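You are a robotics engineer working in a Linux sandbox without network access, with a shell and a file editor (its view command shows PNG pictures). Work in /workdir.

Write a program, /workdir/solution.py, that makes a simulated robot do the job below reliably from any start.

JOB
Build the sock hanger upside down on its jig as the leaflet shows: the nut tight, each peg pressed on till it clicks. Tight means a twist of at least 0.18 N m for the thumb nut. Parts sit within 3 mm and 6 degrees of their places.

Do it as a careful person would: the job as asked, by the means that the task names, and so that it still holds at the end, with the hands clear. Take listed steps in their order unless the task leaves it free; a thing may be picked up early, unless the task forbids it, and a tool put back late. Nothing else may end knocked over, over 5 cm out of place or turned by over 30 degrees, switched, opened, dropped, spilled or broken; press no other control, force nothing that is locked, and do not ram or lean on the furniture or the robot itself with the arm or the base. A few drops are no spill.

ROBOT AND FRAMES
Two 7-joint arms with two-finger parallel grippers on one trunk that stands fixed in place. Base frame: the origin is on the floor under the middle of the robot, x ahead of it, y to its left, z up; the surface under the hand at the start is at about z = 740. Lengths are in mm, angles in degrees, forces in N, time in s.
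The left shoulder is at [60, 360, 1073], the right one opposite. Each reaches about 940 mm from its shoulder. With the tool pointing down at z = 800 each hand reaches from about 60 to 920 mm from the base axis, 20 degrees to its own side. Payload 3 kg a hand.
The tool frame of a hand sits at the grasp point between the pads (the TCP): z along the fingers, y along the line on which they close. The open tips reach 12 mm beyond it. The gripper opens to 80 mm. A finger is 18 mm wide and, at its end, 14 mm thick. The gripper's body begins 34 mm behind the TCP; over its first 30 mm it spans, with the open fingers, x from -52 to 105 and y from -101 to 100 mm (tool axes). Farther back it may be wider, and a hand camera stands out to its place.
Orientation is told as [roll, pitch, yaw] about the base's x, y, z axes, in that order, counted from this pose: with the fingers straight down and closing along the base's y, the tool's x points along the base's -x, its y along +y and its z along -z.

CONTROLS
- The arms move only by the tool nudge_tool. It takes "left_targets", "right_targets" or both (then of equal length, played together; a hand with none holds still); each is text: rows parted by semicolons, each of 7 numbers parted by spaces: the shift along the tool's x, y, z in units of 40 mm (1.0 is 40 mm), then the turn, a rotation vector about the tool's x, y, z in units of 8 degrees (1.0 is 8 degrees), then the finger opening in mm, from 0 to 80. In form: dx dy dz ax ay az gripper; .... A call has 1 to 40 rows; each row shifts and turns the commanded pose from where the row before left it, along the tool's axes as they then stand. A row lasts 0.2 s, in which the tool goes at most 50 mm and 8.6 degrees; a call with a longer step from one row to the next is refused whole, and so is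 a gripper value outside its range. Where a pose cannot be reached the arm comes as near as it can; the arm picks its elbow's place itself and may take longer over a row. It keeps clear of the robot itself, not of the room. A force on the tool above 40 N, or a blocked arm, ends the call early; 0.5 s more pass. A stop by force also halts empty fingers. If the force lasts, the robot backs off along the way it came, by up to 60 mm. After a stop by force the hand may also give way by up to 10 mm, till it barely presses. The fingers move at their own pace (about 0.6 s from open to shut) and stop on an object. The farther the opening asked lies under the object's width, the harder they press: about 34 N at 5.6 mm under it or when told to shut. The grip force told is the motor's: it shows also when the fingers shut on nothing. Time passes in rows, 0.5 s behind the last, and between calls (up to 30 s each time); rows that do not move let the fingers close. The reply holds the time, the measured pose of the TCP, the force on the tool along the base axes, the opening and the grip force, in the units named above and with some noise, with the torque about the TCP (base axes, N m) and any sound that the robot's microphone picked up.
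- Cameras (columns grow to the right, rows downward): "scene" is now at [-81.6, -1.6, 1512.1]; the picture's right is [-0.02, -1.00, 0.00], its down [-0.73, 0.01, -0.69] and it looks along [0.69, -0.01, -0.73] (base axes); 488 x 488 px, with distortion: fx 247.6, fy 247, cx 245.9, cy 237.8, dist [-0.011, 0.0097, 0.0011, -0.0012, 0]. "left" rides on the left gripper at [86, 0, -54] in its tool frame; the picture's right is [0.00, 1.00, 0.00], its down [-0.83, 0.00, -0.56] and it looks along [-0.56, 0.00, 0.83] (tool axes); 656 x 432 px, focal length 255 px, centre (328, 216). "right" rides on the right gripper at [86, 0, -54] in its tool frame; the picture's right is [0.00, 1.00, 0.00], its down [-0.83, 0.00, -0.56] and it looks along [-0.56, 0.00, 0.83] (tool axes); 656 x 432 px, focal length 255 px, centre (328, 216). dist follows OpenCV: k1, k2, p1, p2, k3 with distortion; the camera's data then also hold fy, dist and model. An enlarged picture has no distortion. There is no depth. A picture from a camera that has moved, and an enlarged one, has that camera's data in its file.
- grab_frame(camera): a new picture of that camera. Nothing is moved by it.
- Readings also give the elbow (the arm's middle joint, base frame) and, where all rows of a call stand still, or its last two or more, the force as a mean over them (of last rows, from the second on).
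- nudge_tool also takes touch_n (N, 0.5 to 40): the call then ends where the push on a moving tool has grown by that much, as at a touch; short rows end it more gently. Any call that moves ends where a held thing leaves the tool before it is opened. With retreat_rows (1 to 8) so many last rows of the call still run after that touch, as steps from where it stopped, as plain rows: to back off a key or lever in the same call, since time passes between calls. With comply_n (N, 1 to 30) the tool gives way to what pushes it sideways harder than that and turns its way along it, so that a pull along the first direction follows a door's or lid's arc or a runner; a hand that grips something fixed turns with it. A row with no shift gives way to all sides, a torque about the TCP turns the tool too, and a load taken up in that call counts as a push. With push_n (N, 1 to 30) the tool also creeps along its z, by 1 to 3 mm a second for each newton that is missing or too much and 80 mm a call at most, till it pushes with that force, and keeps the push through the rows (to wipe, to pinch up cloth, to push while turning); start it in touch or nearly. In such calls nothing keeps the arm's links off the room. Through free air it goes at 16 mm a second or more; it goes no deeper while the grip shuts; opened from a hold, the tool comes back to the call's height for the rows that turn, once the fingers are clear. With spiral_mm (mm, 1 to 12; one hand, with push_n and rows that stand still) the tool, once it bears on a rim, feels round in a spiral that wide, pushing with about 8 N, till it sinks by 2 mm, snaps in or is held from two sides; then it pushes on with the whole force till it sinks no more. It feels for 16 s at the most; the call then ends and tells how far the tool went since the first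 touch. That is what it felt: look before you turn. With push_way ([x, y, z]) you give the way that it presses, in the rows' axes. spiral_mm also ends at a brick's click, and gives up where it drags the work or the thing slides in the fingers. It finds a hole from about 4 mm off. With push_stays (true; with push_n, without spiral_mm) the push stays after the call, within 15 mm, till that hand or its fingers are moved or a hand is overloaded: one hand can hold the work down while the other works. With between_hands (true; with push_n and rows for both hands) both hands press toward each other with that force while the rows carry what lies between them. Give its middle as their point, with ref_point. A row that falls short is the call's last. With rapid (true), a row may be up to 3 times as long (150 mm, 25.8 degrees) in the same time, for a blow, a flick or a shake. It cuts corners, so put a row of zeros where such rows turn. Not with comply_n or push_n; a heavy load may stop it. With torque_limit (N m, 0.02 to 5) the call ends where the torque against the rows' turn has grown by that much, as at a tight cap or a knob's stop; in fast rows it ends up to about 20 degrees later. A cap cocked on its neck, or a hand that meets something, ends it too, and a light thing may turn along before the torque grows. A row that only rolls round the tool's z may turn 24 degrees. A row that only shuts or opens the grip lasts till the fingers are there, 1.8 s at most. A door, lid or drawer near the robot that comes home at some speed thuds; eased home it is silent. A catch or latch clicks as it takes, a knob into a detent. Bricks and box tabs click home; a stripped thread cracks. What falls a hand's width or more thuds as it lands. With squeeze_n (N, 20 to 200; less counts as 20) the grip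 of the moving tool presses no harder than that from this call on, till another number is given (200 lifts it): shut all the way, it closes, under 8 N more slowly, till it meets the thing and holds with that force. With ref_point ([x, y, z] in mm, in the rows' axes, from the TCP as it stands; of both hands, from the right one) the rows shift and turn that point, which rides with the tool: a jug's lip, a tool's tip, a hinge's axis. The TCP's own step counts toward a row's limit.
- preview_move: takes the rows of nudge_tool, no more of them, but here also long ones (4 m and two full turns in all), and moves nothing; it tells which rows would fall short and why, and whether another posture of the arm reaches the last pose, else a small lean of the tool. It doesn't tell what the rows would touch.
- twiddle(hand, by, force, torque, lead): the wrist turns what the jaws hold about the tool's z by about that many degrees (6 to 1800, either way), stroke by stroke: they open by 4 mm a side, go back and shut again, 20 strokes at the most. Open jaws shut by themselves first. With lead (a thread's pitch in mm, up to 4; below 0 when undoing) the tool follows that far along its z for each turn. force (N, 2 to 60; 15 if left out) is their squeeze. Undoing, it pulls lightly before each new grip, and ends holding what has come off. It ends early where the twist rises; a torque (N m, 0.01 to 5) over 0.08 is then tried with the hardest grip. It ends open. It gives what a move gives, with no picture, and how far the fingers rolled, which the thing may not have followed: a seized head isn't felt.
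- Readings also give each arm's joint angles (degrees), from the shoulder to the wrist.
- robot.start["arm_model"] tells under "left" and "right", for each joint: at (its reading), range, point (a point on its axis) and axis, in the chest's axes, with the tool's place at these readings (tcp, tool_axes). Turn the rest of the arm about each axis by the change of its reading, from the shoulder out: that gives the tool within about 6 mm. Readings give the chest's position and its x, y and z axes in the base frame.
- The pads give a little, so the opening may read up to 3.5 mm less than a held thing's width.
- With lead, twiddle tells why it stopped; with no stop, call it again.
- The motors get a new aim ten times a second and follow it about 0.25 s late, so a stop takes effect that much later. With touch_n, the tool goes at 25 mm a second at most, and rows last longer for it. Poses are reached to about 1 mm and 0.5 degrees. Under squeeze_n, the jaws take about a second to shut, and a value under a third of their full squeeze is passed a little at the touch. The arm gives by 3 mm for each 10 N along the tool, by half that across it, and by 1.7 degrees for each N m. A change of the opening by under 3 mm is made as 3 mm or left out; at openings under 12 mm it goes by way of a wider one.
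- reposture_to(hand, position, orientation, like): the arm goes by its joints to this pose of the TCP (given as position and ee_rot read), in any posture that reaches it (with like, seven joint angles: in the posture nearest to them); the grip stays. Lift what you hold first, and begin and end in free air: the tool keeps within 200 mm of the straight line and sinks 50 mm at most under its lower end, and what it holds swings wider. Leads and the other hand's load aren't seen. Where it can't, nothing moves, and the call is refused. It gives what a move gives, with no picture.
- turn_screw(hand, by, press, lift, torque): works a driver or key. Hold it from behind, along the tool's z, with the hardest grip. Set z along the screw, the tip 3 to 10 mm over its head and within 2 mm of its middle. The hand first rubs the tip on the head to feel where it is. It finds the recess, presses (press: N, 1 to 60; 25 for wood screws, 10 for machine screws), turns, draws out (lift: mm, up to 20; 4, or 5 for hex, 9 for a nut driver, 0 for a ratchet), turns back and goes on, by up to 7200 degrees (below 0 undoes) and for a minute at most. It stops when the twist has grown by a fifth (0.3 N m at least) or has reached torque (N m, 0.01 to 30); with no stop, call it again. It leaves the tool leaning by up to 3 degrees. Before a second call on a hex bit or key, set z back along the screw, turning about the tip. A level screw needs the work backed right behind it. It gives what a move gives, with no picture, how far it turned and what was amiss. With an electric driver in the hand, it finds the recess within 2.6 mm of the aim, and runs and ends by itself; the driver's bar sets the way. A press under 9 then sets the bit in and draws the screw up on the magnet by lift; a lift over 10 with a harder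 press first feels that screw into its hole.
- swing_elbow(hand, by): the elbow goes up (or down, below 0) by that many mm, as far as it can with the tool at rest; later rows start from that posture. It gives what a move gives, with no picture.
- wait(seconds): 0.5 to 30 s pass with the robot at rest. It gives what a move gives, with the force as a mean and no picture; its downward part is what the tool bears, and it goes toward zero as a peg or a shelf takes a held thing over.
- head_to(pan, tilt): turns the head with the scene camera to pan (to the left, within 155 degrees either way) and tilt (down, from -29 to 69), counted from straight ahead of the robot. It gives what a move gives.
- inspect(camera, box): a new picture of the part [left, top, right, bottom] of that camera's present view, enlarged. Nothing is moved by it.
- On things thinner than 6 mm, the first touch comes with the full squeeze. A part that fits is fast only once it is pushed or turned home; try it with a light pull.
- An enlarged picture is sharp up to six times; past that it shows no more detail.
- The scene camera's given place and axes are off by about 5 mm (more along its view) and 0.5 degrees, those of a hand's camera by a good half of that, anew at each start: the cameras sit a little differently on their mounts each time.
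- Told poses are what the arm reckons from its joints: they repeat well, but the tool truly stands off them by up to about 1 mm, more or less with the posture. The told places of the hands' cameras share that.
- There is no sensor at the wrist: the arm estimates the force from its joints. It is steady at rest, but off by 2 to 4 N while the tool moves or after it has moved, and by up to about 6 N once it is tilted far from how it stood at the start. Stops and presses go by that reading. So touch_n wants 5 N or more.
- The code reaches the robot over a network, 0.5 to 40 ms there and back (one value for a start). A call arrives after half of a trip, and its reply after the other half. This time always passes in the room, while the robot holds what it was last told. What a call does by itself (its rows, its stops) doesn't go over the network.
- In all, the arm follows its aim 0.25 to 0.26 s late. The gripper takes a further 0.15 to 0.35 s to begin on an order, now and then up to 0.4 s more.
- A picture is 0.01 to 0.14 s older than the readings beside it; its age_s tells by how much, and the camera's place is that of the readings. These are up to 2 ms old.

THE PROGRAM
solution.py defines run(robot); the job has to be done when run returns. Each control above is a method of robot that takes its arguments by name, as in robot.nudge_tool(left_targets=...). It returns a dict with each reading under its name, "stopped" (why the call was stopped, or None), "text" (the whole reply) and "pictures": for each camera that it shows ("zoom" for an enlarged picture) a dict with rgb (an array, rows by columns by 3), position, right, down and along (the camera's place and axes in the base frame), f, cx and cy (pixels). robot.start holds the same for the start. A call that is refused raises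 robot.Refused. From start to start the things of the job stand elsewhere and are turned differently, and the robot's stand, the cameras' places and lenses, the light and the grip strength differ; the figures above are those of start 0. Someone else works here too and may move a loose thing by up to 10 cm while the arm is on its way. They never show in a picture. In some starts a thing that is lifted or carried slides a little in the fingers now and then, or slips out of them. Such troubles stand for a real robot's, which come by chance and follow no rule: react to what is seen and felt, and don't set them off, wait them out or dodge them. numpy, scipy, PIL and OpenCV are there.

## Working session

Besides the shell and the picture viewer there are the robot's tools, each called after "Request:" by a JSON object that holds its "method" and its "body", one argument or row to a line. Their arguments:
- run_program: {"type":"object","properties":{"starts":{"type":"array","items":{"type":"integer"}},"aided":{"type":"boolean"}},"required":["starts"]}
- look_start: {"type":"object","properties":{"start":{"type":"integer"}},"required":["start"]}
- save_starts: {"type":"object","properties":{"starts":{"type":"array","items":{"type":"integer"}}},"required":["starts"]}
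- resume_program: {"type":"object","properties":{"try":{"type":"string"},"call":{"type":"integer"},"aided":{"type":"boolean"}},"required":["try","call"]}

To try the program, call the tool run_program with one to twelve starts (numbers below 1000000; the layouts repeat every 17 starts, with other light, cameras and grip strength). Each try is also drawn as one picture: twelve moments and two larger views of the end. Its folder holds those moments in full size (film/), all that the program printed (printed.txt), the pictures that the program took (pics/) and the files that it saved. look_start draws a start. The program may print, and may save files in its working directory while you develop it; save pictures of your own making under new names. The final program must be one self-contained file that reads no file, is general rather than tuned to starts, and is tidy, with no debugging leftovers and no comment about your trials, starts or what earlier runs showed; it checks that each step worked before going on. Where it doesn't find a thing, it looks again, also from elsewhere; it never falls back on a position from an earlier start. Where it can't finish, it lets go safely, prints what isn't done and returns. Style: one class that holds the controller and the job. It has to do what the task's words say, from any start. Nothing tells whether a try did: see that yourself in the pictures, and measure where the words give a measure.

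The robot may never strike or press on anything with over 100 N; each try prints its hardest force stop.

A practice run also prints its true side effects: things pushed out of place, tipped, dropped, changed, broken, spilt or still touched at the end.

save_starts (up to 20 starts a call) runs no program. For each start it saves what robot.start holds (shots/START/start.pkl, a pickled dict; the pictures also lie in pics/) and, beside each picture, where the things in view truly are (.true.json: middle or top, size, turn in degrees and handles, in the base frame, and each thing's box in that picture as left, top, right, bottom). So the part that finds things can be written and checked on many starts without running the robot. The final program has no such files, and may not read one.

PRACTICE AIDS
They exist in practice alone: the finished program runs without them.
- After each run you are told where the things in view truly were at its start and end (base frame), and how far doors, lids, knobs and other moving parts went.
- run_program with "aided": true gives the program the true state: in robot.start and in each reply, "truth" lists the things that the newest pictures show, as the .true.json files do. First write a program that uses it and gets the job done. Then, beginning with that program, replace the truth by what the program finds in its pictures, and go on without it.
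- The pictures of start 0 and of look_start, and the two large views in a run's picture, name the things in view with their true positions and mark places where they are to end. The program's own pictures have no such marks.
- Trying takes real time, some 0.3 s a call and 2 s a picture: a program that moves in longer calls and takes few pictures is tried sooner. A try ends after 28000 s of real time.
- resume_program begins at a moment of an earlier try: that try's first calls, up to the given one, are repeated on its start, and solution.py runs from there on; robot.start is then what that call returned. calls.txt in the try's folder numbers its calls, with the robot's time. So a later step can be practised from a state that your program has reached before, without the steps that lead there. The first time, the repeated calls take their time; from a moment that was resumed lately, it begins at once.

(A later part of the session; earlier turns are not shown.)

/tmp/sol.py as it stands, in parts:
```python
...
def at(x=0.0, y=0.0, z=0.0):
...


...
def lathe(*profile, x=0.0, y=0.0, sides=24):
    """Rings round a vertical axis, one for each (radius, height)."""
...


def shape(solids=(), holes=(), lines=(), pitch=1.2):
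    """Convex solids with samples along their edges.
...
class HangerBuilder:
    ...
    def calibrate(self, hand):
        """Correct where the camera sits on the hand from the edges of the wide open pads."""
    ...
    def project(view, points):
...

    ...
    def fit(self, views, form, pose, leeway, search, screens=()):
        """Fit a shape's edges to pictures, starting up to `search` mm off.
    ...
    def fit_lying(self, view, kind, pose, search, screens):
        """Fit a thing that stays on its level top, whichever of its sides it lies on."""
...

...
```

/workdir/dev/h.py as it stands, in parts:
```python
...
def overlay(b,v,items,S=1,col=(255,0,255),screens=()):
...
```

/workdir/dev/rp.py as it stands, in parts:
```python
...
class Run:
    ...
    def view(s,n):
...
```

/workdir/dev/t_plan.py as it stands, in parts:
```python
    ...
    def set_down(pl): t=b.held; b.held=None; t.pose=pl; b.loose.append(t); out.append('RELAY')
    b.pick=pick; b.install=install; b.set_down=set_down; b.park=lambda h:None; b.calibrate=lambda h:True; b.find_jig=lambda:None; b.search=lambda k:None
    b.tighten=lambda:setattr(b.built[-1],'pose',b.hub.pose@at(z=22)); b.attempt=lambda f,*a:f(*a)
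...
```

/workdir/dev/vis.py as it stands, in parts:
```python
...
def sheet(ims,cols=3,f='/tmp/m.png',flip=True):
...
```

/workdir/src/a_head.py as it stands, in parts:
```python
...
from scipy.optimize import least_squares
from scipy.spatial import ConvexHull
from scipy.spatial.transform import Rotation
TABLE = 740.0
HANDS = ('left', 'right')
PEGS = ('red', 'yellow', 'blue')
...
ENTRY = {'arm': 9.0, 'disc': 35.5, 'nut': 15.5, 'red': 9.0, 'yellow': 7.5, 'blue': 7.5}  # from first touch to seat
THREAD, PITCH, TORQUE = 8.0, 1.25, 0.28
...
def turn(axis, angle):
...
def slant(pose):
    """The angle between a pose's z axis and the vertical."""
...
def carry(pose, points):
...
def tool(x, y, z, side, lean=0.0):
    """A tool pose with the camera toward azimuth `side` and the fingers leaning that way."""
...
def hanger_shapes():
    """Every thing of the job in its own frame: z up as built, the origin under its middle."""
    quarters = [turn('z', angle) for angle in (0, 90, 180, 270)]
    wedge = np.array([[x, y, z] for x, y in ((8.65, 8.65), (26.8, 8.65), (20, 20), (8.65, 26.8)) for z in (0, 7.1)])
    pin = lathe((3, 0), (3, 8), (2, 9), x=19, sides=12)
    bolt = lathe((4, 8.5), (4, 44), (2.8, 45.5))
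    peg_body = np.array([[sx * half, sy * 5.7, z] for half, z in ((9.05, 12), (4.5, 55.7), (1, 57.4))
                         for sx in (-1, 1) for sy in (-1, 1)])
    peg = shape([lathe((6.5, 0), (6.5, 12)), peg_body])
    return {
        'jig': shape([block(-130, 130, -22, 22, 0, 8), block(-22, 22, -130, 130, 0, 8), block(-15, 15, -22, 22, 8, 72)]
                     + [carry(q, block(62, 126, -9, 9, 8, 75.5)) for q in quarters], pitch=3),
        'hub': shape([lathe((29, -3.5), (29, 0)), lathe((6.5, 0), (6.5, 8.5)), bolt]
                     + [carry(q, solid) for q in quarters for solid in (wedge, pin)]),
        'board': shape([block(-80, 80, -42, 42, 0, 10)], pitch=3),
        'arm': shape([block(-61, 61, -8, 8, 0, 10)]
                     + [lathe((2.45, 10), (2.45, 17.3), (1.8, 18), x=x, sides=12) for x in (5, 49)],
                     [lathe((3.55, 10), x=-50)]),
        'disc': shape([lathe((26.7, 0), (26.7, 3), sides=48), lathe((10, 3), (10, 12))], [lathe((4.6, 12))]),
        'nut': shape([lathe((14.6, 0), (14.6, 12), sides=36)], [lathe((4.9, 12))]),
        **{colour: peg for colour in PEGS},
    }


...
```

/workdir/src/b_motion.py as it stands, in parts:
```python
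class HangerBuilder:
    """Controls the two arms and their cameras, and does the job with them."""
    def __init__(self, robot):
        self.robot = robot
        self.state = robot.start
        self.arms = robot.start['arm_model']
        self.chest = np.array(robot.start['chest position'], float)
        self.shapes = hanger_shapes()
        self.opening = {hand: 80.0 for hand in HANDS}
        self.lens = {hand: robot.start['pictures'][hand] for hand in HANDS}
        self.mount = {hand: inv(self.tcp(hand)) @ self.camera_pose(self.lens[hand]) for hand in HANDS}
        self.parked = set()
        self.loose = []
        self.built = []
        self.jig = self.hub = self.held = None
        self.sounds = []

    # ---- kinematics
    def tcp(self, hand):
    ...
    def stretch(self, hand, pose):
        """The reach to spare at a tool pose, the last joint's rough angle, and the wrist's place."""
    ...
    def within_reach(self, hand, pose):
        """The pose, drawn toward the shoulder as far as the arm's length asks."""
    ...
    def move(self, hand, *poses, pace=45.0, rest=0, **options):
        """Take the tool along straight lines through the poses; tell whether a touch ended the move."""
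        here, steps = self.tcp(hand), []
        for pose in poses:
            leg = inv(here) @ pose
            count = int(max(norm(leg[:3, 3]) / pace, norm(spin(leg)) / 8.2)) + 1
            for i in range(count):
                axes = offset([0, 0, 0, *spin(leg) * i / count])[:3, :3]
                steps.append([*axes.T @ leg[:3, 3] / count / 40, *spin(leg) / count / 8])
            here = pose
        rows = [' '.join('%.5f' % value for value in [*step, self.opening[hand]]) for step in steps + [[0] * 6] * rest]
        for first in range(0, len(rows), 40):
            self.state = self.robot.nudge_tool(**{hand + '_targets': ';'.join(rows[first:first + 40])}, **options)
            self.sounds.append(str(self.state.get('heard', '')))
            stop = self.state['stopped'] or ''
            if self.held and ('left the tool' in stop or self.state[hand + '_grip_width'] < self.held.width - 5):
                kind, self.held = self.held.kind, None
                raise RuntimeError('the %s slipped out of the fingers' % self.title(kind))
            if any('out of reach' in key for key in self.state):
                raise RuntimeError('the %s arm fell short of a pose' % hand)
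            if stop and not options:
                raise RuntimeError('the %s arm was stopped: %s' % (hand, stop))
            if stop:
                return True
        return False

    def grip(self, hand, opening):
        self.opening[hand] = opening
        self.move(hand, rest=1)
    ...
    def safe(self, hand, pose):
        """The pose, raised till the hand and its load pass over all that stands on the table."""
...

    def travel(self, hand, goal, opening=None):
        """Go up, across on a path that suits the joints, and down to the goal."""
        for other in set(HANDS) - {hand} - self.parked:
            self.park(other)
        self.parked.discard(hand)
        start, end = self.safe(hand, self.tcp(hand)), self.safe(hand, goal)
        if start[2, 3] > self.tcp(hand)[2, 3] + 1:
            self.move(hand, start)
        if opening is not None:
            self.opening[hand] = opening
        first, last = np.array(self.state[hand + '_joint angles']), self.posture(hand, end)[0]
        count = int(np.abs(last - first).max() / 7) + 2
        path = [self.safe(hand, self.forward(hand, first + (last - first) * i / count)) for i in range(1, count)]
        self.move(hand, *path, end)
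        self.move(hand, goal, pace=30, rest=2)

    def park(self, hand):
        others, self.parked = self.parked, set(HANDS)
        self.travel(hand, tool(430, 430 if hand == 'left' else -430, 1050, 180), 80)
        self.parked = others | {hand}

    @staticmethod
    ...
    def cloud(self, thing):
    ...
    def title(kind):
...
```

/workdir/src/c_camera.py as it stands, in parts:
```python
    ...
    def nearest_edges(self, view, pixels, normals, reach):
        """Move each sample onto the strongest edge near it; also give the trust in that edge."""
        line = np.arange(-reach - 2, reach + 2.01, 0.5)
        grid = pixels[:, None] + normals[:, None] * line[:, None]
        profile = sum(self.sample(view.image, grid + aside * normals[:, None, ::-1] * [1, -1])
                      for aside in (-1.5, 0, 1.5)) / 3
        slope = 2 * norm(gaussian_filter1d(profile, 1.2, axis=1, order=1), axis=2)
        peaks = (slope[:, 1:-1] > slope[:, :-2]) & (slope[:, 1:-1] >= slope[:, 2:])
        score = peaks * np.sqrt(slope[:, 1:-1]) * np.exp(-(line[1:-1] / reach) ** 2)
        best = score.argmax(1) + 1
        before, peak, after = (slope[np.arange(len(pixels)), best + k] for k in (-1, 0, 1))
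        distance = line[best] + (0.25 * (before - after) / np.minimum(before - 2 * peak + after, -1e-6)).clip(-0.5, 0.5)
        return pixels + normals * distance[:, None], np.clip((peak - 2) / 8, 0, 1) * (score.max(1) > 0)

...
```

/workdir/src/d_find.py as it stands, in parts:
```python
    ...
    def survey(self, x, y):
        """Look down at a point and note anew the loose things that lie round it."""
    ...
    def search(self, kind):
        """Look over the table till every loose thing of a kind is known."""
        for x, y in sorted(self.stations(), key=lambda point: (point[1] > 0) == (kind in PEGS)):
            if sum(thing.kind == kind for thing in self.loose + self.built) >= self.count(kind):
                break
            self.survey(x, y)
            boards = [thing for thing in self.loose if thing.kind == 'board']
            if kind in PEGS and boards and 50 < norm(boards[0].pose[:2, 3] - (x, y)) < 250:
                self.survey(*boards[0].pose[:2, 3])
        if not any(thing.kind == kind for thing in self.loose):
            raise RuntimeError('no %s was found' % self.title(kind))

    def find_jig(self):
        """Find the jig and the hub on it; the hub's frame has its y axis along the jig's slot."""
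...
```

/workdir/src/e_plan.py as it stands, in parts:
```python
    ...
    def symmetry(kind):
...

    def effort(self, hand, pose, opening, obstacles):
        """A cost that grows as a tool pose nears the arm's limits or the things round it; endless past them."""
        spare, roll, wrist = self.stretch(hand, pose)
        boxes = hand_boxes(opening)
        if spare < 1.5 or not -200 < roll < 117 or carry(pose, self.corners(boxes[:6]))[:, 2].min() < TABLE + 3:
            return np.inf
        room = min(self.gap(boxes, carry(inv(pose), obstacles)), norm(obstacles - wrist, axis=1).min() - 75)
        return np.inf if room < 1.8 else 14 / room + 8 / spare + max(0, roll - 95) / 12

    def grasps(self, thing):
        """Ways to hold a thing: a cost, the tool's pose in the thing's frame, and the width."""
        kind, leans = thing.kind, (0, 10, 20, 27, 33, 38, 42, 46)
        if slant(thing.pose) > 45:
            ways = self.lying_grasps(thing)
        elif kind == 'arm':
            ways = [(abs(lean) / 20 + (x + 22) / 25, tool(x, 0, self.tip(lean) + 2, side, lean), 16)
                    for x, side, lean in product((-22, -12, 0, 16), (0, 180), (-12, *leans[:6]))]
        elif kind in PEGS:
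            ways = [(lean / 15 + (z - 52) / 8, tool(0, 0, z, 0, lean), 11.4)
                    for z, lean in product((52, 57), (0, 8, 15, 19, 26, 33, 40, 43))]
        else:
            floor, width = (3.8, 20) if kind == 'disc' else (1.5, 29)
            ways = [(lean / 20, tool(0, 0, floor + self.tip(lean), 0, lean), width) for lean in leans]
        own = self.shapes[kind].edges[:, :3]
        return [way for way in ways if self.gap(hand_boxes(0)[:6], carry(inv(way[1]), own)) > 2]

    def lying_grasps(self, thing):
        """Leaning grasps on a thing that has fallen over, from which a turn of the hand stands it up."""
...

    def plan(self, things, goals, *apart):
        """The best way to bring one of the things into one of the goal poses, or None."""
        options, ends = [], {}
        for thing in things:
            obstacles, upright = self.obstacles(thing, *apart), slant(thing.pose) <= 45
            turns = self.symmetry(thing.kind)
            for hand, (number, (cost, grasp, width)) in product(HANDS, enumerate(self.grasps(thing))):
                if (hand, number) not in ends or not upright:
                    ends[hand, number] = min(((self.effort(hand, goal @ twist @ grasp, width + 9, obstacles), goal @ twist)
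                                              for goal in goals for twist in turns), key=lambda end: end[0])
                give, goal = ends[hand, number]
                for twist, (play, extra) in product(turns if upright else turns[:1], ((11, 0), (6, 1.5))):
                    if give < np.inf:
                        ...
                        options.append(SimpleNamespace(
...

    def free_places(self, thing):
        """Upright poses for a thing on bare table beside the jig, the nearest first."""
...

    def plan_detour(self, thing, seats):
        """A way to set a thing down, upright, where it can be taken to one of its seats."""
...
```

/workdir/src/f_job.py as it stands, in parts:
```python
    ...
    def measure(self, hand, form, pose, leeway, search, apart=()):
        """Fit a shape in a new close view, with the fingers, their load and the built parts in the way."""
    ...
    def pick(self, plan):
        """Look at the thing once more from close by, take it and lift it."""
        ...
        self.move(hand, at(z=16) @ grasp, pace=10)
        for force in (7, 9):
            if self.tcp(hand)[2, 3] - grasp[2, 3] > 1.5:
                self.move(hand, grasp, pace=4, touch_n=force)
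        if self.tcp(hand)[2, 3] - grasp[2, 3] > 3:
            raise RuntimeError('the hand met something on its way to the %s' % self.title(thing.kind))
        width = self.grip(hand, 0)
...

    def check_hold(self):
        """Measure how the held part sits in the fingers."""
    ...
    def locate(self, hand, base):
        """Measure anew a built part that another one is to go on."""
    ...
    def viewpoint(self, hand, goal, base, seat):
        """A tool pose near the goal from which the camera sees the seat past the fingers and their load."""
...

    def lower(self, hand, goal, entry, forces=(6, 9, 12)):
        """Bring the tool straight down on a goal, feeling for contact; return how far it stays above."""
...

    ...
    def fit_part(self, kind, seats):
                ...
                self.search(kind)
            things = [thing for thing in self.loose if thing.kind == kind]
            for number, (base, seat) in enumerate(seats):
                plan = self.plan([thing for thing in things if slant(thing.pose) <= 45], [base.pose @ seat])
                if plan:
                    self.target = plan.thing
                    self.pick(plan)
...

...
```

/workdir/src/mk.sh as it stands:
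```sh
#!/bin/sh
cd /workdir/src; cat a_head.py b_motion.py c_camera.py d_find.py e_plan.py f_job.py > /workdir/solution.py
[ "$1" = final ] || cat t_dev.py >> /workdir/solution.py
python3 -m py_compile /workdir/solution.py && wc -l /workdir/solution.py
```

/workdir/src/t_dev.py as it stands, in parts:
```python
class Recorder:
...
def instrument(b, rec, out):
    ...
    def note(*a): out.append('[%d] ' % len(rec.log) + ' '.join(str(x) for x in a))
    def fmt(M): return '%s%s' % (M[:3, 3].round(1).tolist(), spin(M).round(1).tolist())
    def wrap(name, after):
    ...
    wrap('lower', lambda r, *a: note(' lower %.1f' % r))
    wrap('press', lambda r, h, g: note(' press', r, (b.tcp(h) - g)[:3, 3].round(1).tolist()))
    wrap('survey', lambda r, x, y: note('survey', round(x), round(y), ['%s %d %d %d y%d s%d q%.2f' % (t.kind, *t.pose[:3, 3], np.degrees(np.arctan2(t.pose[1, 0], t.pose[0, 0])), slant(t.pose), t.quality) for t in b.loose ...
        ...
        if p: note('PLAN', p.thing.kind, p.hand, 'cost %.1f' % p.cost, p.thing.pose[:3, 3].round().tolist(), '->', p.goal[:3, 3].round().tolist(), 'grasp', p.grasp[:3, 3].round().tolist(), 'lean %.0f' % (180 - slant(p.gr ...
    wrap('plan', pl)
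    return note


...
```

View /tmp/m.png

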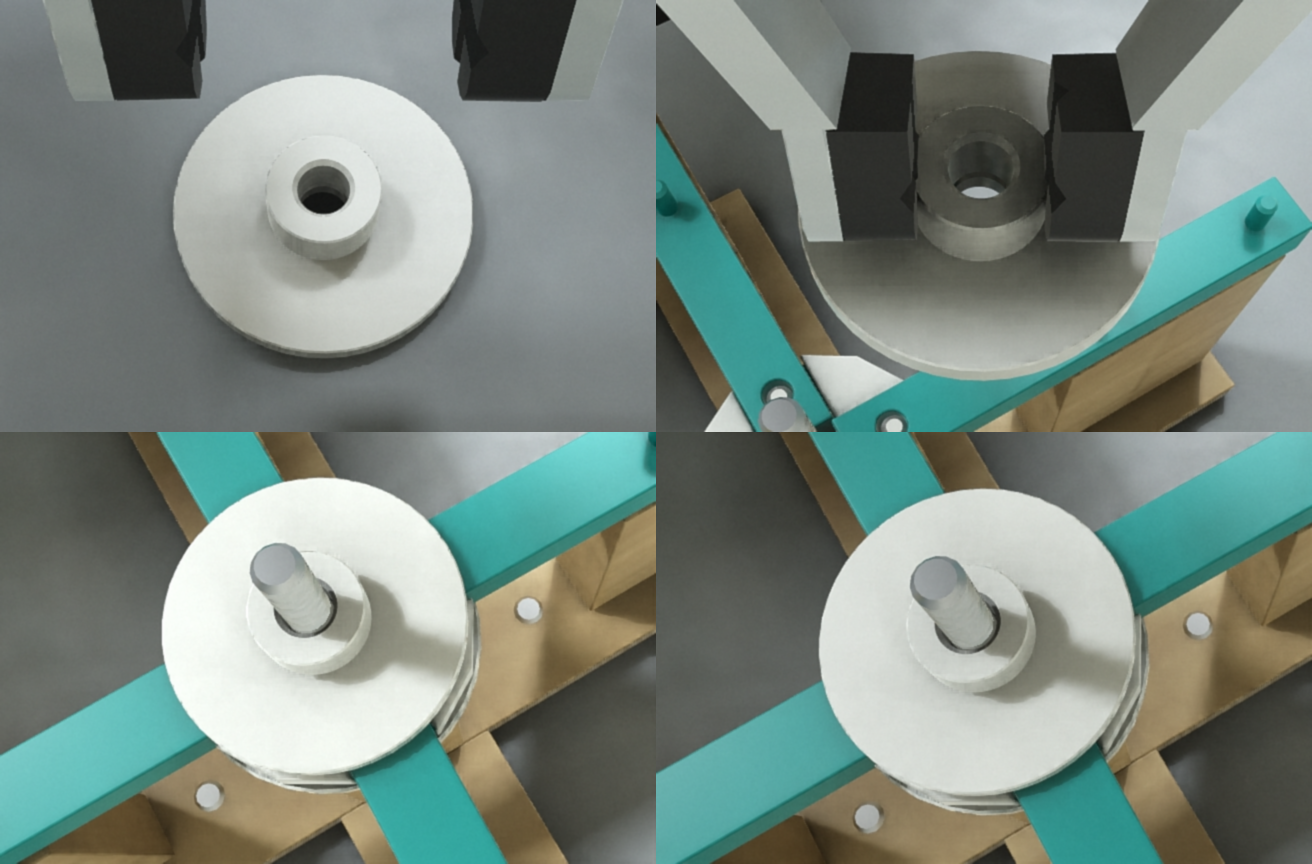

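```bash
cd /workdir/dev; cat > /tmp/q.py <<'E'
import sys; sys.path.insert(0,'/workdir/dev')
from rp import *
R=Run('017_start0'); S=R.S; b=R.b
for h,ns in (('left',(5,6)),):
    vs=[R.view(n) for n in ns]; it=iter(vs); b.photo=lambda *a,**k: next(it); b.calibrate(h)
v1,v2=R.view(145),R.view(165)
hub=S.at(774.6,-19.7,815.5); scr=[(b.shapes['hub'],hub)]
for r in (26.3,26.7,27,27.3,27.6,28):
  for th in (3,):
    f=S.shape([S.lathe((r,0),(r,th),sides=48),S.lathe((10,th),(10,12))],[S.lathe((4.6,12))])
    o=[]
    for v,p,sc in ((v1,S.at(881,286,740),[]),(v2,S.at(774.6,-19.7,825.5),scr)):
        q,sh=b.fit([v],f,p,(2,2,2,.3,.3,.3),4,v.fingers+sc); o+=[q[:3,3].round(1),round(sh,2)]
    print(r,th,*o)
f=b.shapes['disc']; ims=[]
for v,p,sc in ((v1,S.at(881,286,740),[]),(v2,S.at(774.6,-19.7,825.5),scr)):
    q,sh=b.fit([v],f,p,(2,2,.01,.3,.3,.3),4,v.fingers+sc); ims.append(overlay(b,v,[(f,q)],S=2,screens=sc)[60:800,300:1020])
sheet(ims,cols=2)
E
python3 /tmp/q.py
```

```text
26.3 3 [882.3 285.6 743.6] 0.72 [775.6 -19.8 830.3] 0.67
26.7 3 [881.4 285.8 741.5] 0.75 [774.9 -19.9 828.1] 0.78
27 3 [880.8 285.9 740. ] 0.77 [774.4 -19.9 826.5] 0.79
27.3 3 [880.1 286.1 738.5] 0.79 [773.8 -20.  824.9] 0.78
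27.6 3 [879.5 286.2 737. ] 0.79 [773.3 -20.  823.2] 0.72
28 3 [878.7 286.5 735. ] 0.71 [775.1 -19.9 825.7] 0.46
```

```bash
cd /workdir/dev; cat > /tmp/q.py <<'E'
import sys; sys.path.insert(0,'/workdir/dev')
from rp import *
R=Run('017_start0'); S=R.S; b=R.b
vs=[R.view(n) for n in (5,6)]; it=iter(vs); b.photo=lambda *a,**k: next(it); b.calibrate('left')
p=S.at(895,129,740); ims=[]; V=[]
for n in sorted(R.files):
    if n>250: break
    if R.log[n-1][0]!='inspect' or R.log[n-1][1]['camera']!='left': continue
    v=R.view(n); u=b.project(v,p[:3,3])
    if (u>40).all() and (u<v.size-40).all(): V.append((n,v,u))
for n,v,u in V[:6]:
    f=b.shapes['nut']; q,sh=b.fit_lying(v,'nut',p,4,v.fingers); print(n,q[:3,3].round(1),round(sh,2))
    c=lambda im: cv2.getRectSubPix(im,(330,330),tuple(float(x) for x in (u+.5)*3))
    ims.append(c(cv2.resize(np.clip(v.image*2,0,255).astype(np.uint8),None,fx=3,fy=3)));  ims.append(c(overlay(b,v,[(f,q)],S=3)))
sheet(ims,cols=4)
E
python3 /tmp/q.py
```

```text
6 [895. 129. 740.] 0.0
26 [894.3 129.9 740. ] 0.52
107 [894.5 128.2 740. ] 0.84
119 [894.5 128.2 740. ] 0.84
123 [894.4 128.4 740.1] 0.65
131 [893.7 128.9 740. ] 0.87
```

View /tmp/m.png

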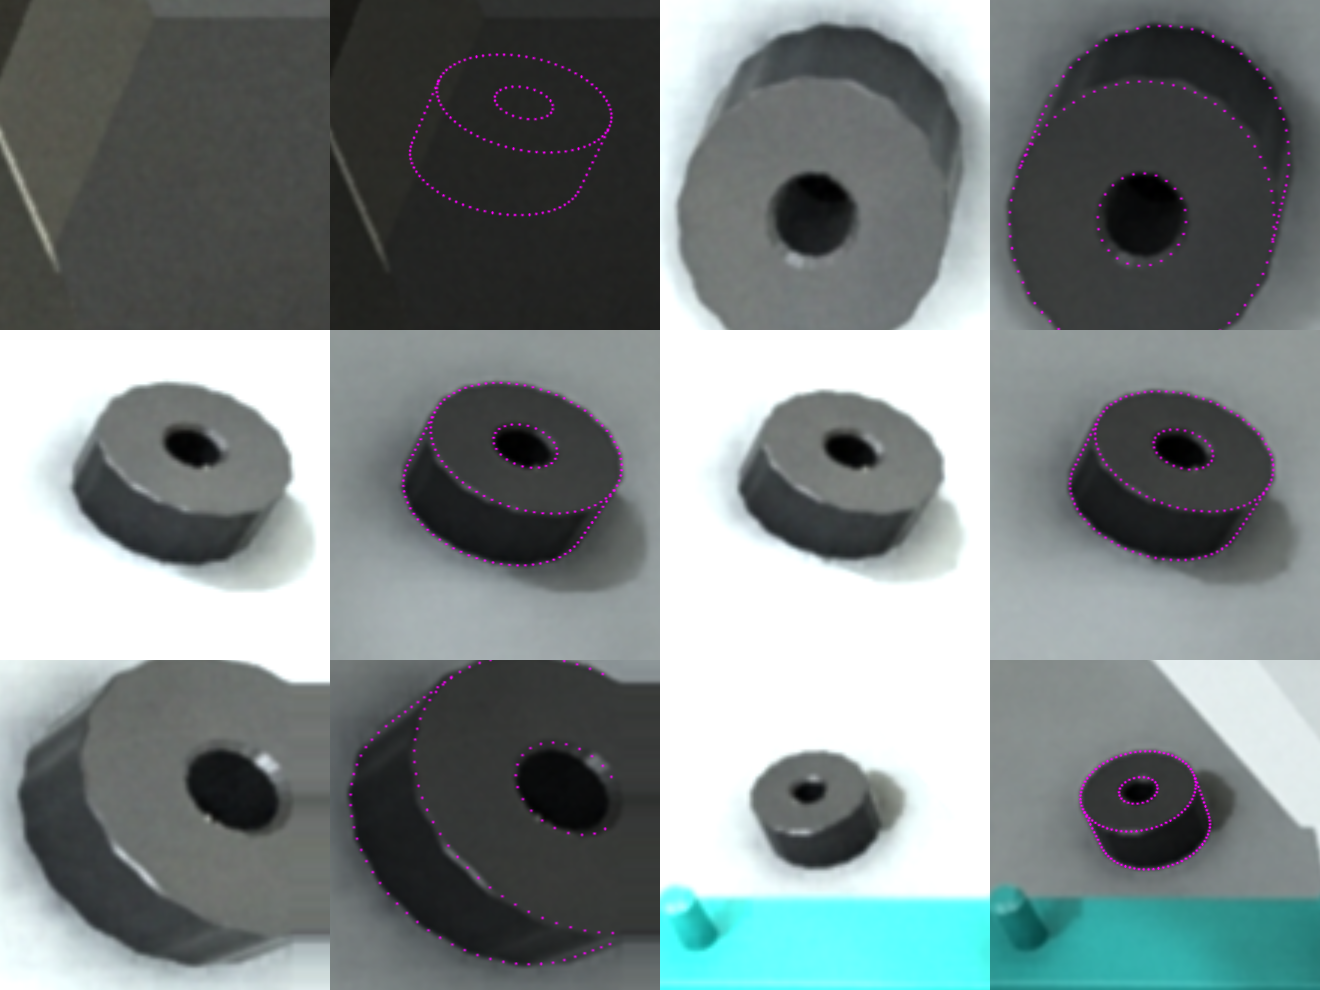

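```bash
cd /workdir/dev; cat > /tmp/q.py <<'E'
import sys; sys.path.insert(0,'/workdir/dev')
from rp import *
from scipy.ndimage import gaussian_filter1d
for f in sorted(glob.glob('/workdir/runs/015_*/pics/*_zoom.png'))[::4]+sorted(glob.glob('/workdir/runs/015_*/pics/022_left.png'))+['/workdir/runs/017_start0/pics/026_zoom.png']:
    im=cv2.GaussianBlur(np.array(Image.open(f).convert('RGB')).astype(np.float32),(0,0),.7)
    im=cv2.blur(im,(1,4)); sl=np.linalg.norm(gaussian_filter1d(im,.6,axis=1,order=1),axis=2)
    m=cv2.dilate(sl,np.ones((1,7)))
    print(f[14:],np.percentile(m,[10,25,50,75]).round(2))
E
python3 /tmp/q.py
```

```text
015_start1/pics/007_zoom.png [1.15 1.46 1.9  2.55]
015_start10/pics/007_zoom.png [0.86 1.08 1.4  1.79]
015_start14/pics/007_zoom.png [0.93 1.18 1.52 1.97]
015_start2/pics/007_zoom.png [1.12 1.45 1.95 2.77]
015_start5/pics/006_zoom.png [0.48 0.61 0.8  1.09]
015_start6/pics/006_zoom.png [1.19 1.51 2.   2.74]
015_start7/pics/007_zoom.png [1.2  1.53 2.   2.66]
015_start9/pics/006_zoom.png [1.21 1.53 1.99 2.66]
015_start1/pics/022_left.png [0.78 1.05 1.6  3.76]
015_start10/pics/022_left.png [0.77 1.04 1.57 3.17]
015_start9/pics/022_left.png [0.66 0.89 1.35 2.91]
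017_start0/pics/026_zoom.png [0.64 0.83 1.11 1.66]
```

```bash
cd /workdir/src; python3 - <<'E'
import re
def sub(f,a,b,n=1):
    s=open(f).read(); assert a in s,(f,a); open(f,'w').write(s.replace(a,b))
sub('a_head.py',"lathe((26.7, 0), (26.7, 3), sides=48)","lathe((27, 0), (27, 3), sides=48)")
sub('a_head.py',"[lathe((4.9, 12))]","[lathe((4.4, 12))]")
sub('c_camera.py',"(peak - 2) / 8","(peak - 2) / 4")
sub('b_motion.py',"        self.sounds = []\n","        self.pressing = {}\n        self.clicked = False\n")
sub('b_motion.py',"        here, steps = self.tcp(hand), []\n","        here, steps = self.pressing.pop(hand, self.tcp(hand)) if poses else None, []\n")
sub('b_motion.py',"""            self.sounds.append(str(self.state.get('heard', '')))
""","""            self.clicked |= any(sound in str(self.state.get('heard')) for sound in ('snap', 'click'))
""")
sub('b_motion.py',"""            if stop:
                return True
        return False
""","""            if stop:
                return True
        if options and poses:
            self.pressing[hand] = poses[-1]
        return False
""")
sub('b_motion.py',"""        for other in set(HANDS) - {hand} - self.parked:
            self.park(other)
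""","""        self.park(*set(HANDS) - {hand})
""")
sub('b_motion.py',"""    def park(self, hand):
        others, self.parked = self.parked, set(HANDS)
        self.travel(hand, tool(430, 430 if hand == 'left' else -430, 1050, 180), 80)
        self.parked = others | {hand}
""","""    def park(self, *hands):
        for hand in hands:
            if hand not in self.parked:
                self.swing(hand, tool(430, 430 if hand == 'left' else -430, 1050, 180), 80)
                self.parked.add(hand)
""")
sub('b_motion.py','''    def travel(self, hand, goal, opening=None):
        """Go up, across on a path that suits the joints, and down to the goal."""
        self.park(*set(HANDS) - {hand})
        self.parked.discard(hand)
''','''    def travel(self, hand, goal, opening=None):
        """Bring a hand to a pose over the table, with the other one out of the way."""
        self.park(*set(HANDS) - {hand})
        self.parked.discard(hand)
        self.swing(hand, goal, opening)

    def swing(self, hand, goal, opening):
        """Go up, across on a path that suits the joints, and down to the goal."""
''')
s=open('f_job.py').read()
a=s.index('    def lower(self'); 
s=s[:a]+'''    def feel_down(self, hand, goal, forces):
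        """Go on to a pose till something is felt, and again with each further force; return the height left."""
        for force in forces:
            if not self.move(hand, goal, pace=2.5, touch_n=force) or self.tcp(hand)[2, 3] < goal[2, 3] + 2.5:
                break
        return self.tcp(hand)[2, 3] - goal[2, 3]

    def lower(self, hand, goal, entry, forces=(6, 9)):
        """Bring the tool straight down on a goal, feeling for contact; return how far it stays above."""
        level = max(self.tcp(hand)[2, 3] - goal[2, 3], entry + 14)
        self.move(hand, self.within_reach(hand, at(z=level) @ goal), at(z=entry + 14) @ goal, pace=20)
        self.move(hand, at(z=entry + 3) @ goal, pace=3)
        return self.feel_down(hand, at(z=-1.5) @ goal, forces) - 1.5

    def press(self, hand, goal, entry):
        """Set a peg on its stud and press it till it clicks; tell whether it did."""
        self.clicked = False
        if self.lower(hand, goal, entry, (6,)) < entry + 3:
            for force in (26, 35):
                if not self.clicked:
                    self.move(hand, at(z=-30) @ goal, pace=1.6, touch_n=force)
        return self.clicked

    def release(self, hand, lift):
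        """Let go of the held part and rise clear of it."""
        thing, self.held = self.held, None
        self.move(hand, self.tcp(hand), pace=5)
        self.grip(hand, thing.width + 10)
        self.move(hand, at(z=10) @ self.tcp(hand), pace=5)
        self.move(hand, self.within_reach(hand, at(z=lift - 10) @ self.tcp(hand)), pace=20)
        return thing

    def set_down(self, place):
        """Stand the held part on the table."""
        hand = self.held.hand
        self.travel(hand, self.within_reach(hand, at(z=30) @ place @ inv(self.held.in_hand)))
        self.check_hold()
        if self.lower(hand, place @ inv(self.held.in_hand), 0) > 4:
            raise RuntimeError('something lies where the %s was to be set down' % self.title(self.held.kind))
        thing = self.release(hand, 60)
        thing.pose = place
        self.loose.append(thing)

    def install(self, base, seat):
        """Put the held part on its seat, which is given in the frame of the part that carries it."""
        hand, kind = self.held.hand, self.held.kind
        view = self.viewpoint(hand, base.pose @ seat @ inv(self.held.in_hand), base, base.pose @ seat)
        self.travel(hand, view)
        for _ in range(3):
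            self.check_hold()
            self.locate(hand, base)
            goal = base.pose @ seat @ inv(self.held.in_hand)
            if kind in ('disc', 'nut'):
                facing = np.degrees(np.arctan2(view[1, 1], view[0, 1]) - np.arctan2(goal[1, 1], goal[0, 1]))
                goal = base.pose @ seat @ turn('z', facing) @ inv(self.held.in_hand)
            if self.effort(hand, goal, self.held.width + 9, self.obstacles(), 0.5) == np.inf:
                raise RuntimeError('the %s cannot be brought to its seat as it is held' % self.title(kind))
            if self.press(hand, goal, ENTRY[kind]) if kind in PEGS else self.lower(hand, goal, ENTRY[kind]) < 3:
                break
            above = at(z=view[2, 3] - self.tcp(hand)[2, 3]) @ self.tcp(hand)
            self.move(hand, at(z=12) @ self.tcp(hand), self.within_reach(hand, above), view, pace=10, rest=2)
        else:
            raise RuntimeError('the %s did not go home' % self.title(kind))
        thing = self.release(hand, view[2, 3] - goal[2, 3])
        self.move(hand, view, pace=20, rest=2)
        self.locate(hand, base)
        thing.pose, share = self.measure(hand, self.shapes[kind], base.pose @ seat, (2, 2, 2, 2, 2, 3), 4)
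        error = inv(base.pose @ seat) @ thing.pose
        shift = norm(carry(error, self.shapes[kind].middle) - self.shapes[kind].middle)
        if kind not in PEGS and (share < 0.35 or shift > 3.5 or slant(error) > 4.5):
            self.loose.append(thing)
            raise RuntimeError('the %s does not sit right' % self.title(kind))
        thing.pose, thing.parent = base.pose @ seat, base
        self.built.append(thing)

    def drag(self, plan):
        """Press a fingertip on a flat thing and draw it over the table."""
        hand, thing = plan.hand, plan.thing
        self.travel(hand, self.within_reach(hand, at(z=30) @ plan.start), 80)
        self.lower(hand, at(z=-2) @ plan.start, 2, (6,))
        goal = at(*plan.way) @ self.tcp(hand)
        self.move(hand, goal, pace=4, push_n=7, push_way=list(-self.tcp(hand)[2, :3]))
        self.pressing.clear()
        self.move(hand, self.within_reach(hand, at(z=30) @ self.tcp(hand)), pace=10)
        self.survey(*thing.pose[:2, 3] + plan.way[:2])

    def fit_part(self, kind, base, seat):
        """Bring a loose part of a kind onto a seat, first moving it to where it can be taken if need be."""
        for _ in range(5):
            things, goal = self.search(kind), base.pose @ seat
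            if plan := self.plan([thing for thing in things if slant(thing.pose) <= 45], goal):
                self.pick(plan)
                return self.install(base, inv(base.pose) @ plan.goal)
            if plan := self.plan_detour(things, goal):
                self.pick(plan)
                self.set_down(plan.goal)
            elif plan := self.plan_drag(things, goal):
                self.drag(plan)
            else:
                break
        raise RuntimeError('no way was found to take the %s' % self.title(kind))

    def recover(self):
        """After a mishap: free the hand, and look again where things may have changed."""
        for hand in set(HANDS) - self.parked:
            x, y = self.tcp(hand)[:2, 3]
            if self.held:
                self.move(hand, self.safe(hand, self.tcp(hand)), pace=15)
                self.held.pose = self.tcp(hand) @ self.held.in_hand
                self.set_down(self.place_for_held())
            else:
                if self.opening[hand] == 0:
                    self.grip(hand, self.state[hand + '_grip_width'] + 10)
                self.survey(x, y)

    def place_for_held(self):
        thing, obstacles = self.held, self.obstacles()
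        for place, twist in product(self.free_places(thing), self.symmetry(thing.kind)):
            if self.effort(thing.hand, place @ twist @ inv(thing.in_hand), thing.width + 10, obstacles) < 6:
                return place @ twist
        raise RuntimeError('there is no place to set the %s down' % self.title(thing.kind))

    def attempt(self, step, *arguments):
        """Do a step, putting things right and trying again when it goes wrong."""
        for count in range(5):
            try:
                if count:
                    self.recover()
                return step(*arguments)
            except (RuntimeError, self.robot.Refused) as trouble:
                reason = str(trouble)
                print('Trouble:', reason)
        raise RuntimeError(reason)

    # ---- the job

    def tighten(self):
        """Run the nut down its thread till the twist shows it tight."""
        nut = next(thing for thing in self.built if thing.kind == 'nut')
        hand = max(HANDS, key=lambda side: self.stretch(side, nut.pose @ tool(0, 0, 10, 180))[0])
        above = self.within_reach(hand, self.hub.pose @ tool(0, 0, 92, 180))
        self.travel(hand, above, 42)
        tight = False
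        for _ in range(6):
            nut.pose, share = self.measure(hand, self.shapes['nut'], nut.pose, (2, 2, 3, 0.5, 0.5, 1), 5, [nut])
            self.locate(hand, self.hub)
            height = (inv(self.hub.pose) @ nut.pose)[2, 3] - 22
            if tight and height < 2:
                nut.pose = self.hub.pose @ at(z=22)
                return
            self.lower(hand, self.hub.pose @ tool(0, 0, 35 + 0.6 * np.clip(height, 0, THREAD), 180), 10)
            self.pressing.clear()
            stops = 0
            for _ in range(5):
                if stops < 2:
                    self.state = self.robot.twiddle(hand=hand, by=1200, force=15, torque=TORQUE, lead=PITCH)
                    stops += 'torque asked' in (self.state['stopped'] or '')
            tight = stops == 2
            self.opening[hand] = 44
            self.move(hand, self.jig.pose @ tool(0, 0, self.tcp(hand)[2, 3] - TABLE, 180), pace=2, rest=1)
            self.grip(hand, 0)
            self.grip(hand, 42)
            self.move(hand, above, pace=15, rest=2)
            nut.pose = self.hub.pose @ at(z=22)
        raise RuntimeError('the nut did not come tight')

    def build(self):
        self.park(*HANDS)
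        for hand in HANDS:
            if not self.calibrate(hand):
                print('calibration failed', hand)
        self.find_jig()
        hub = self.hub
        for angle in (0, 270, 90, 180):
            self.attempt(self.fit_part, 'arm', hub, turn('z', angle) @ at(69))
        self.attempt(self.fit_part, 'disc', hub, at(z=10))
        self.attempt(self.fit_part, 'nut', hub, at(z=22 + THREAD))
        self.attempt(self.tighten)
        self.attempt(self.fit_part, 'red', hub, at(z=36.5) @ turn('z', 90))
        arms = sorted((thing for thing in self.built if thing.kind == 'arm'), key=lambda arm: -arm.pose[:2, 3] @ (2, 1))
        for (kind, x), arm in product((('yellow', 5), ('blue', 49)), arms):
            self.attempt(self.fit_part, kind, arm, at(x, 0, 10.5))
        self.park(*HANDS)


def run(robot):
    HangerBuilder(robot).build()
'''
s=s.replace('''        for force in (7, 9):
            if self.tcp(hand)[2, 3] - grasp[2, 3] > 1.5:
                self.move(hand, grasp, pace=4, touch_n=force)
        if self.tcp(hand)[2, 3] - grasp[2, 3] > 3:
''','''        if self.feel_down(hand, grasp, (6, 8)) > 3:
''')
open('f_job.py','w').write(s)
sub('d_find.py','''        if not any(thing.kind == kind for thing in self.loose):
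            raise RuntimeError('no %s was found' % self.title(kind))
''','''        things = [thing for thing in self.loose if thing.kind == kind]
        if not things:
            raise RuntimeError('no %s was found' % self.title(kind))
        return things
''')
sub('e_plan.py',"def effort(self, hand, pose, opening, obstacles):","def effort(self, hand, pose, opening, obstacles, margin=2.5):")
sub('e_plan.py',"if spare < 1.5 or","if spare < margin or")
sub('e_plan.py',"np.inf if room < 1.8 else","np.inf if room < margin else")
sub('e_plan.py',"def plan(self, things, goals, *apart):","def plan(self, things, seat, *apart):")
sub('e_plan.py',"into one of the goal poses","into the pose of a seat")
sub('e_plan.py',"""min(((self.effort(hand, goal @ twist @ grasp, width + 9, obstacles), goal @ twist)
                                              for goal in goals for twist in turns), key=lambda end: end[0])""","""min(((self.effort(hand, seat @ twist @ grasp, width + 9, obstacles), seat @ twist)
                                              for twist in turns), key=lambda end: end[0])""")
sub('e_plan.py',"            ways = self.lying_grasps(thing)\n","            ways = self.lying_grasps(thing) if kind in ('nut', *PEGS) else []\n")
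s=open('e_plan.py').read(); s=s[:s.index('    def plan_detour')]+'''    def plan_detour(self, things, seat):
        """A way to set one of the things down, upright, where it can be taken to the seat."""
        for thing in things:
            obstacles = self.obstacles(thing)
            if any(self.effort(hand, thing.pose @ twist @ grasp, width + 6, obstacles) < np.inf
                   for hand, twist, (_, grasp, width) in product(HANDS, self.symmetry(thing.kind), self.grasps(thing))):
                for place in self.free_places(thing):
                    first = self.plan([thing], place)
                    if first and self.plan([SimpleNamespace(kind=thing.kind, pose=first.goal)], seat, thing):
                        return first
        return None

    def plan_drag(self, things, seat):
        """A way to draw one of the things into the open with one fingertip of the wide open hand."""
        for thing in things:
            obstacles, body = self.obstacles(thing), self.cloud(thing)
            top = np.r_[carry(thing.pose, self.shapes[thing.kind].middle)[:2], body[:, 2].max()]
            presses = []
            for hand, side, lean, finger in product(HANDS, range(0, 360, 10), (-10, 0, 10, 22, 33, 44, 52), (47, -47)):
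                pose = tool(0, 0, 0, side, lean)
                pose = at(*top - carry(pose, [-5.5 * np.sign(lean), finger, 12])) @ pose
                presses.append((self.effort(hand, pose, 80, obstacles, 4), hand, pose))
            presses = sorted((press for press in presses if press[0] < np.inf), key=lambda press: press[0])[:12]
            options = []
            for angle in range(0, 360, 30):
                way = carry(turn('z', angle), [70, 0, 0])
                steps = [at(*way * share) for share in (0.1, 0.25, 0.5, 0.75, 1)]
                if min(cKDTree(obstacles).query(carry(step, body))[0].min() for step in steps) < 4:
                    continue
                for cost, hand, pose in presses:
                    cost += sum(self.effort(hand, step @ pose, 80, obstacles, 4) for step in steps) / 3
                    options.append(SimpleNamespace(cost=cost, hand=hand, thing=thing, start=pose, way=way))
            tried = []
            for option in sorted(options, key=lambda option: option.cost):
                if option.cost < np.inf and not any(option.way is way for way in tried):
                    tried.append(option.way)
                    moved = SimpleNamespace(kind=thing.kind, pose=at(*option.way) @ thing.pose)
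                    if self.plan([moved], seat, thing):
                        return option
        return None

'''
open('e_plan.py','w').write(s)
sub('a_head.py',"import ConvexHull","import ConvexHull, cKDTree")
sub('t_dev.py',"wrap('press', lambda r, h, g:","wrap('press', lambda r, h, g, e:")
sub('t_dev.py',"    wrap('plan', pl)\n","    wrap('plan', pl)\n    wrap('plan_drag', lambda p, *a: p and note('DRAG', p.hand, fmt(p.start), p.way.round(), '%.1f' % p.cost))\n")
sub('../dev/t_plan.py',"b.park=lambda h:None","b.park=lambda *h:None")
sub('../dev/t_plan.py',"b.search=lambda k:None","b.search=lambda k:[t for t in b.loose if t.kind==k]\n    def drag(p): p.thing.pose=at(*p.way)@p.thing.pose; out.append('DRAG%s/%.0f'%(p.way[:2].round(),p.cost))\n    b.drag=drag")
E
./mk.sh; cd ../dev; export OMP_NUM_THREADS=1;(python3 t_plan.py 1 3 7 8 > /tmp/a.txt &  python3 t_plan.py 9 13 6 16 > /tmp/b.txt; wait); cat /tmp/a.txt /tmp/b.txt
```

```text
1161 /workdir/solution.py
1 4s aL20/-22:8 aL20/-22:12 aL0/-22:6 aL0/-22:2 dL20/18:5 nL33/16:4 rR0/57:4 yR19/57:8 yR15/57:8 yR0/57:3 yR0/57:3 bR40/52:6 bR33/52:6 bR0/52:2 bR0/52:1
3 6s aL20/-22:8 aL20/-22:10 aL0/-22:3 aL0/-22:2 dL20/18:5 DRAG[ 0. 70.]/3 nL33/16:4 rR0/57:4 yR19/57:8 yR15/57:8 yR0/57:3 yR0/57:3 bR40/57:6 bR33/52:7 bR0/52:2 bR0/52:2
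7 9s aL20/-22:9 aR33/-22:5 aL0/-22:5 aL27/-22:3 RELAY aL0/-22:2 dL33/19:5 DRAG[ 0. 70.]/3 nL10/15:3 rR0/57:4 yR19/57:8 yR15/57:8 yR0/57:3 yR0/57:3 bR40/52:6 bR33/52:6 bR0/52:2 bR0/52:1
8 5s aL20/-22:8 aR12/-22:4 aL0/-22:4 aL0/-22:2 dL10/17:5 nL20/16:3 rR0/57:4 yR19/57:8 yL0/57:4 yR0/57:3 yR0/57:3 bR40/52:6 bL0/52:2 bR0/52:1 bR0/52:1
9 8s aL20/-22:8 aR12/-22:3 aL0/-22:3 aL0/-22:2 dL38/19:5 DRAG[-35.  61.]/4 nL46/16:4 rR0/57:4 yR19/57:8 yR15/57:8 yR0/57:4 yR0/57:4 bR40/52:6 bR33/52:6 bR0/52:2 bR0/52:1
13 6s aL20/-22:8 aR12/16:7 aL0/-22:3 aL0/-22:3 dL20/18:5 DRAG[ 0. 70.]/4 nL20/16:4 rR0/57:4 yR19/57:8 yR15/57:8 yR0/57:3 yR0/57:3 bR40/52:6 bR33/52:6 bR0/52:2 bR0/52:3
6 4s aL20/-22:8 aL20/-22:10 aL0/-22:4 aL0/-22:3 dL20/18:5 nL27/16:5 rR0/57:4 yR19/57:8 yR15/57:8 yR0/57:4 yR0/57:4 bR40/57:6 bR40/52:8 bR0/52:2 bR43/52:5
16 4s aR12/-22:5 aL20/-22:10 aL0/-22:3 aL0/-22:2 dL46/18:7 nL20/16:3 rR0/57:4 yR19/57:8 yR15/57:8 yR0/57:3 yR0/57:3 bR40/52:6 bR33/52:6 bR0/52:2 bR0/52:1
```

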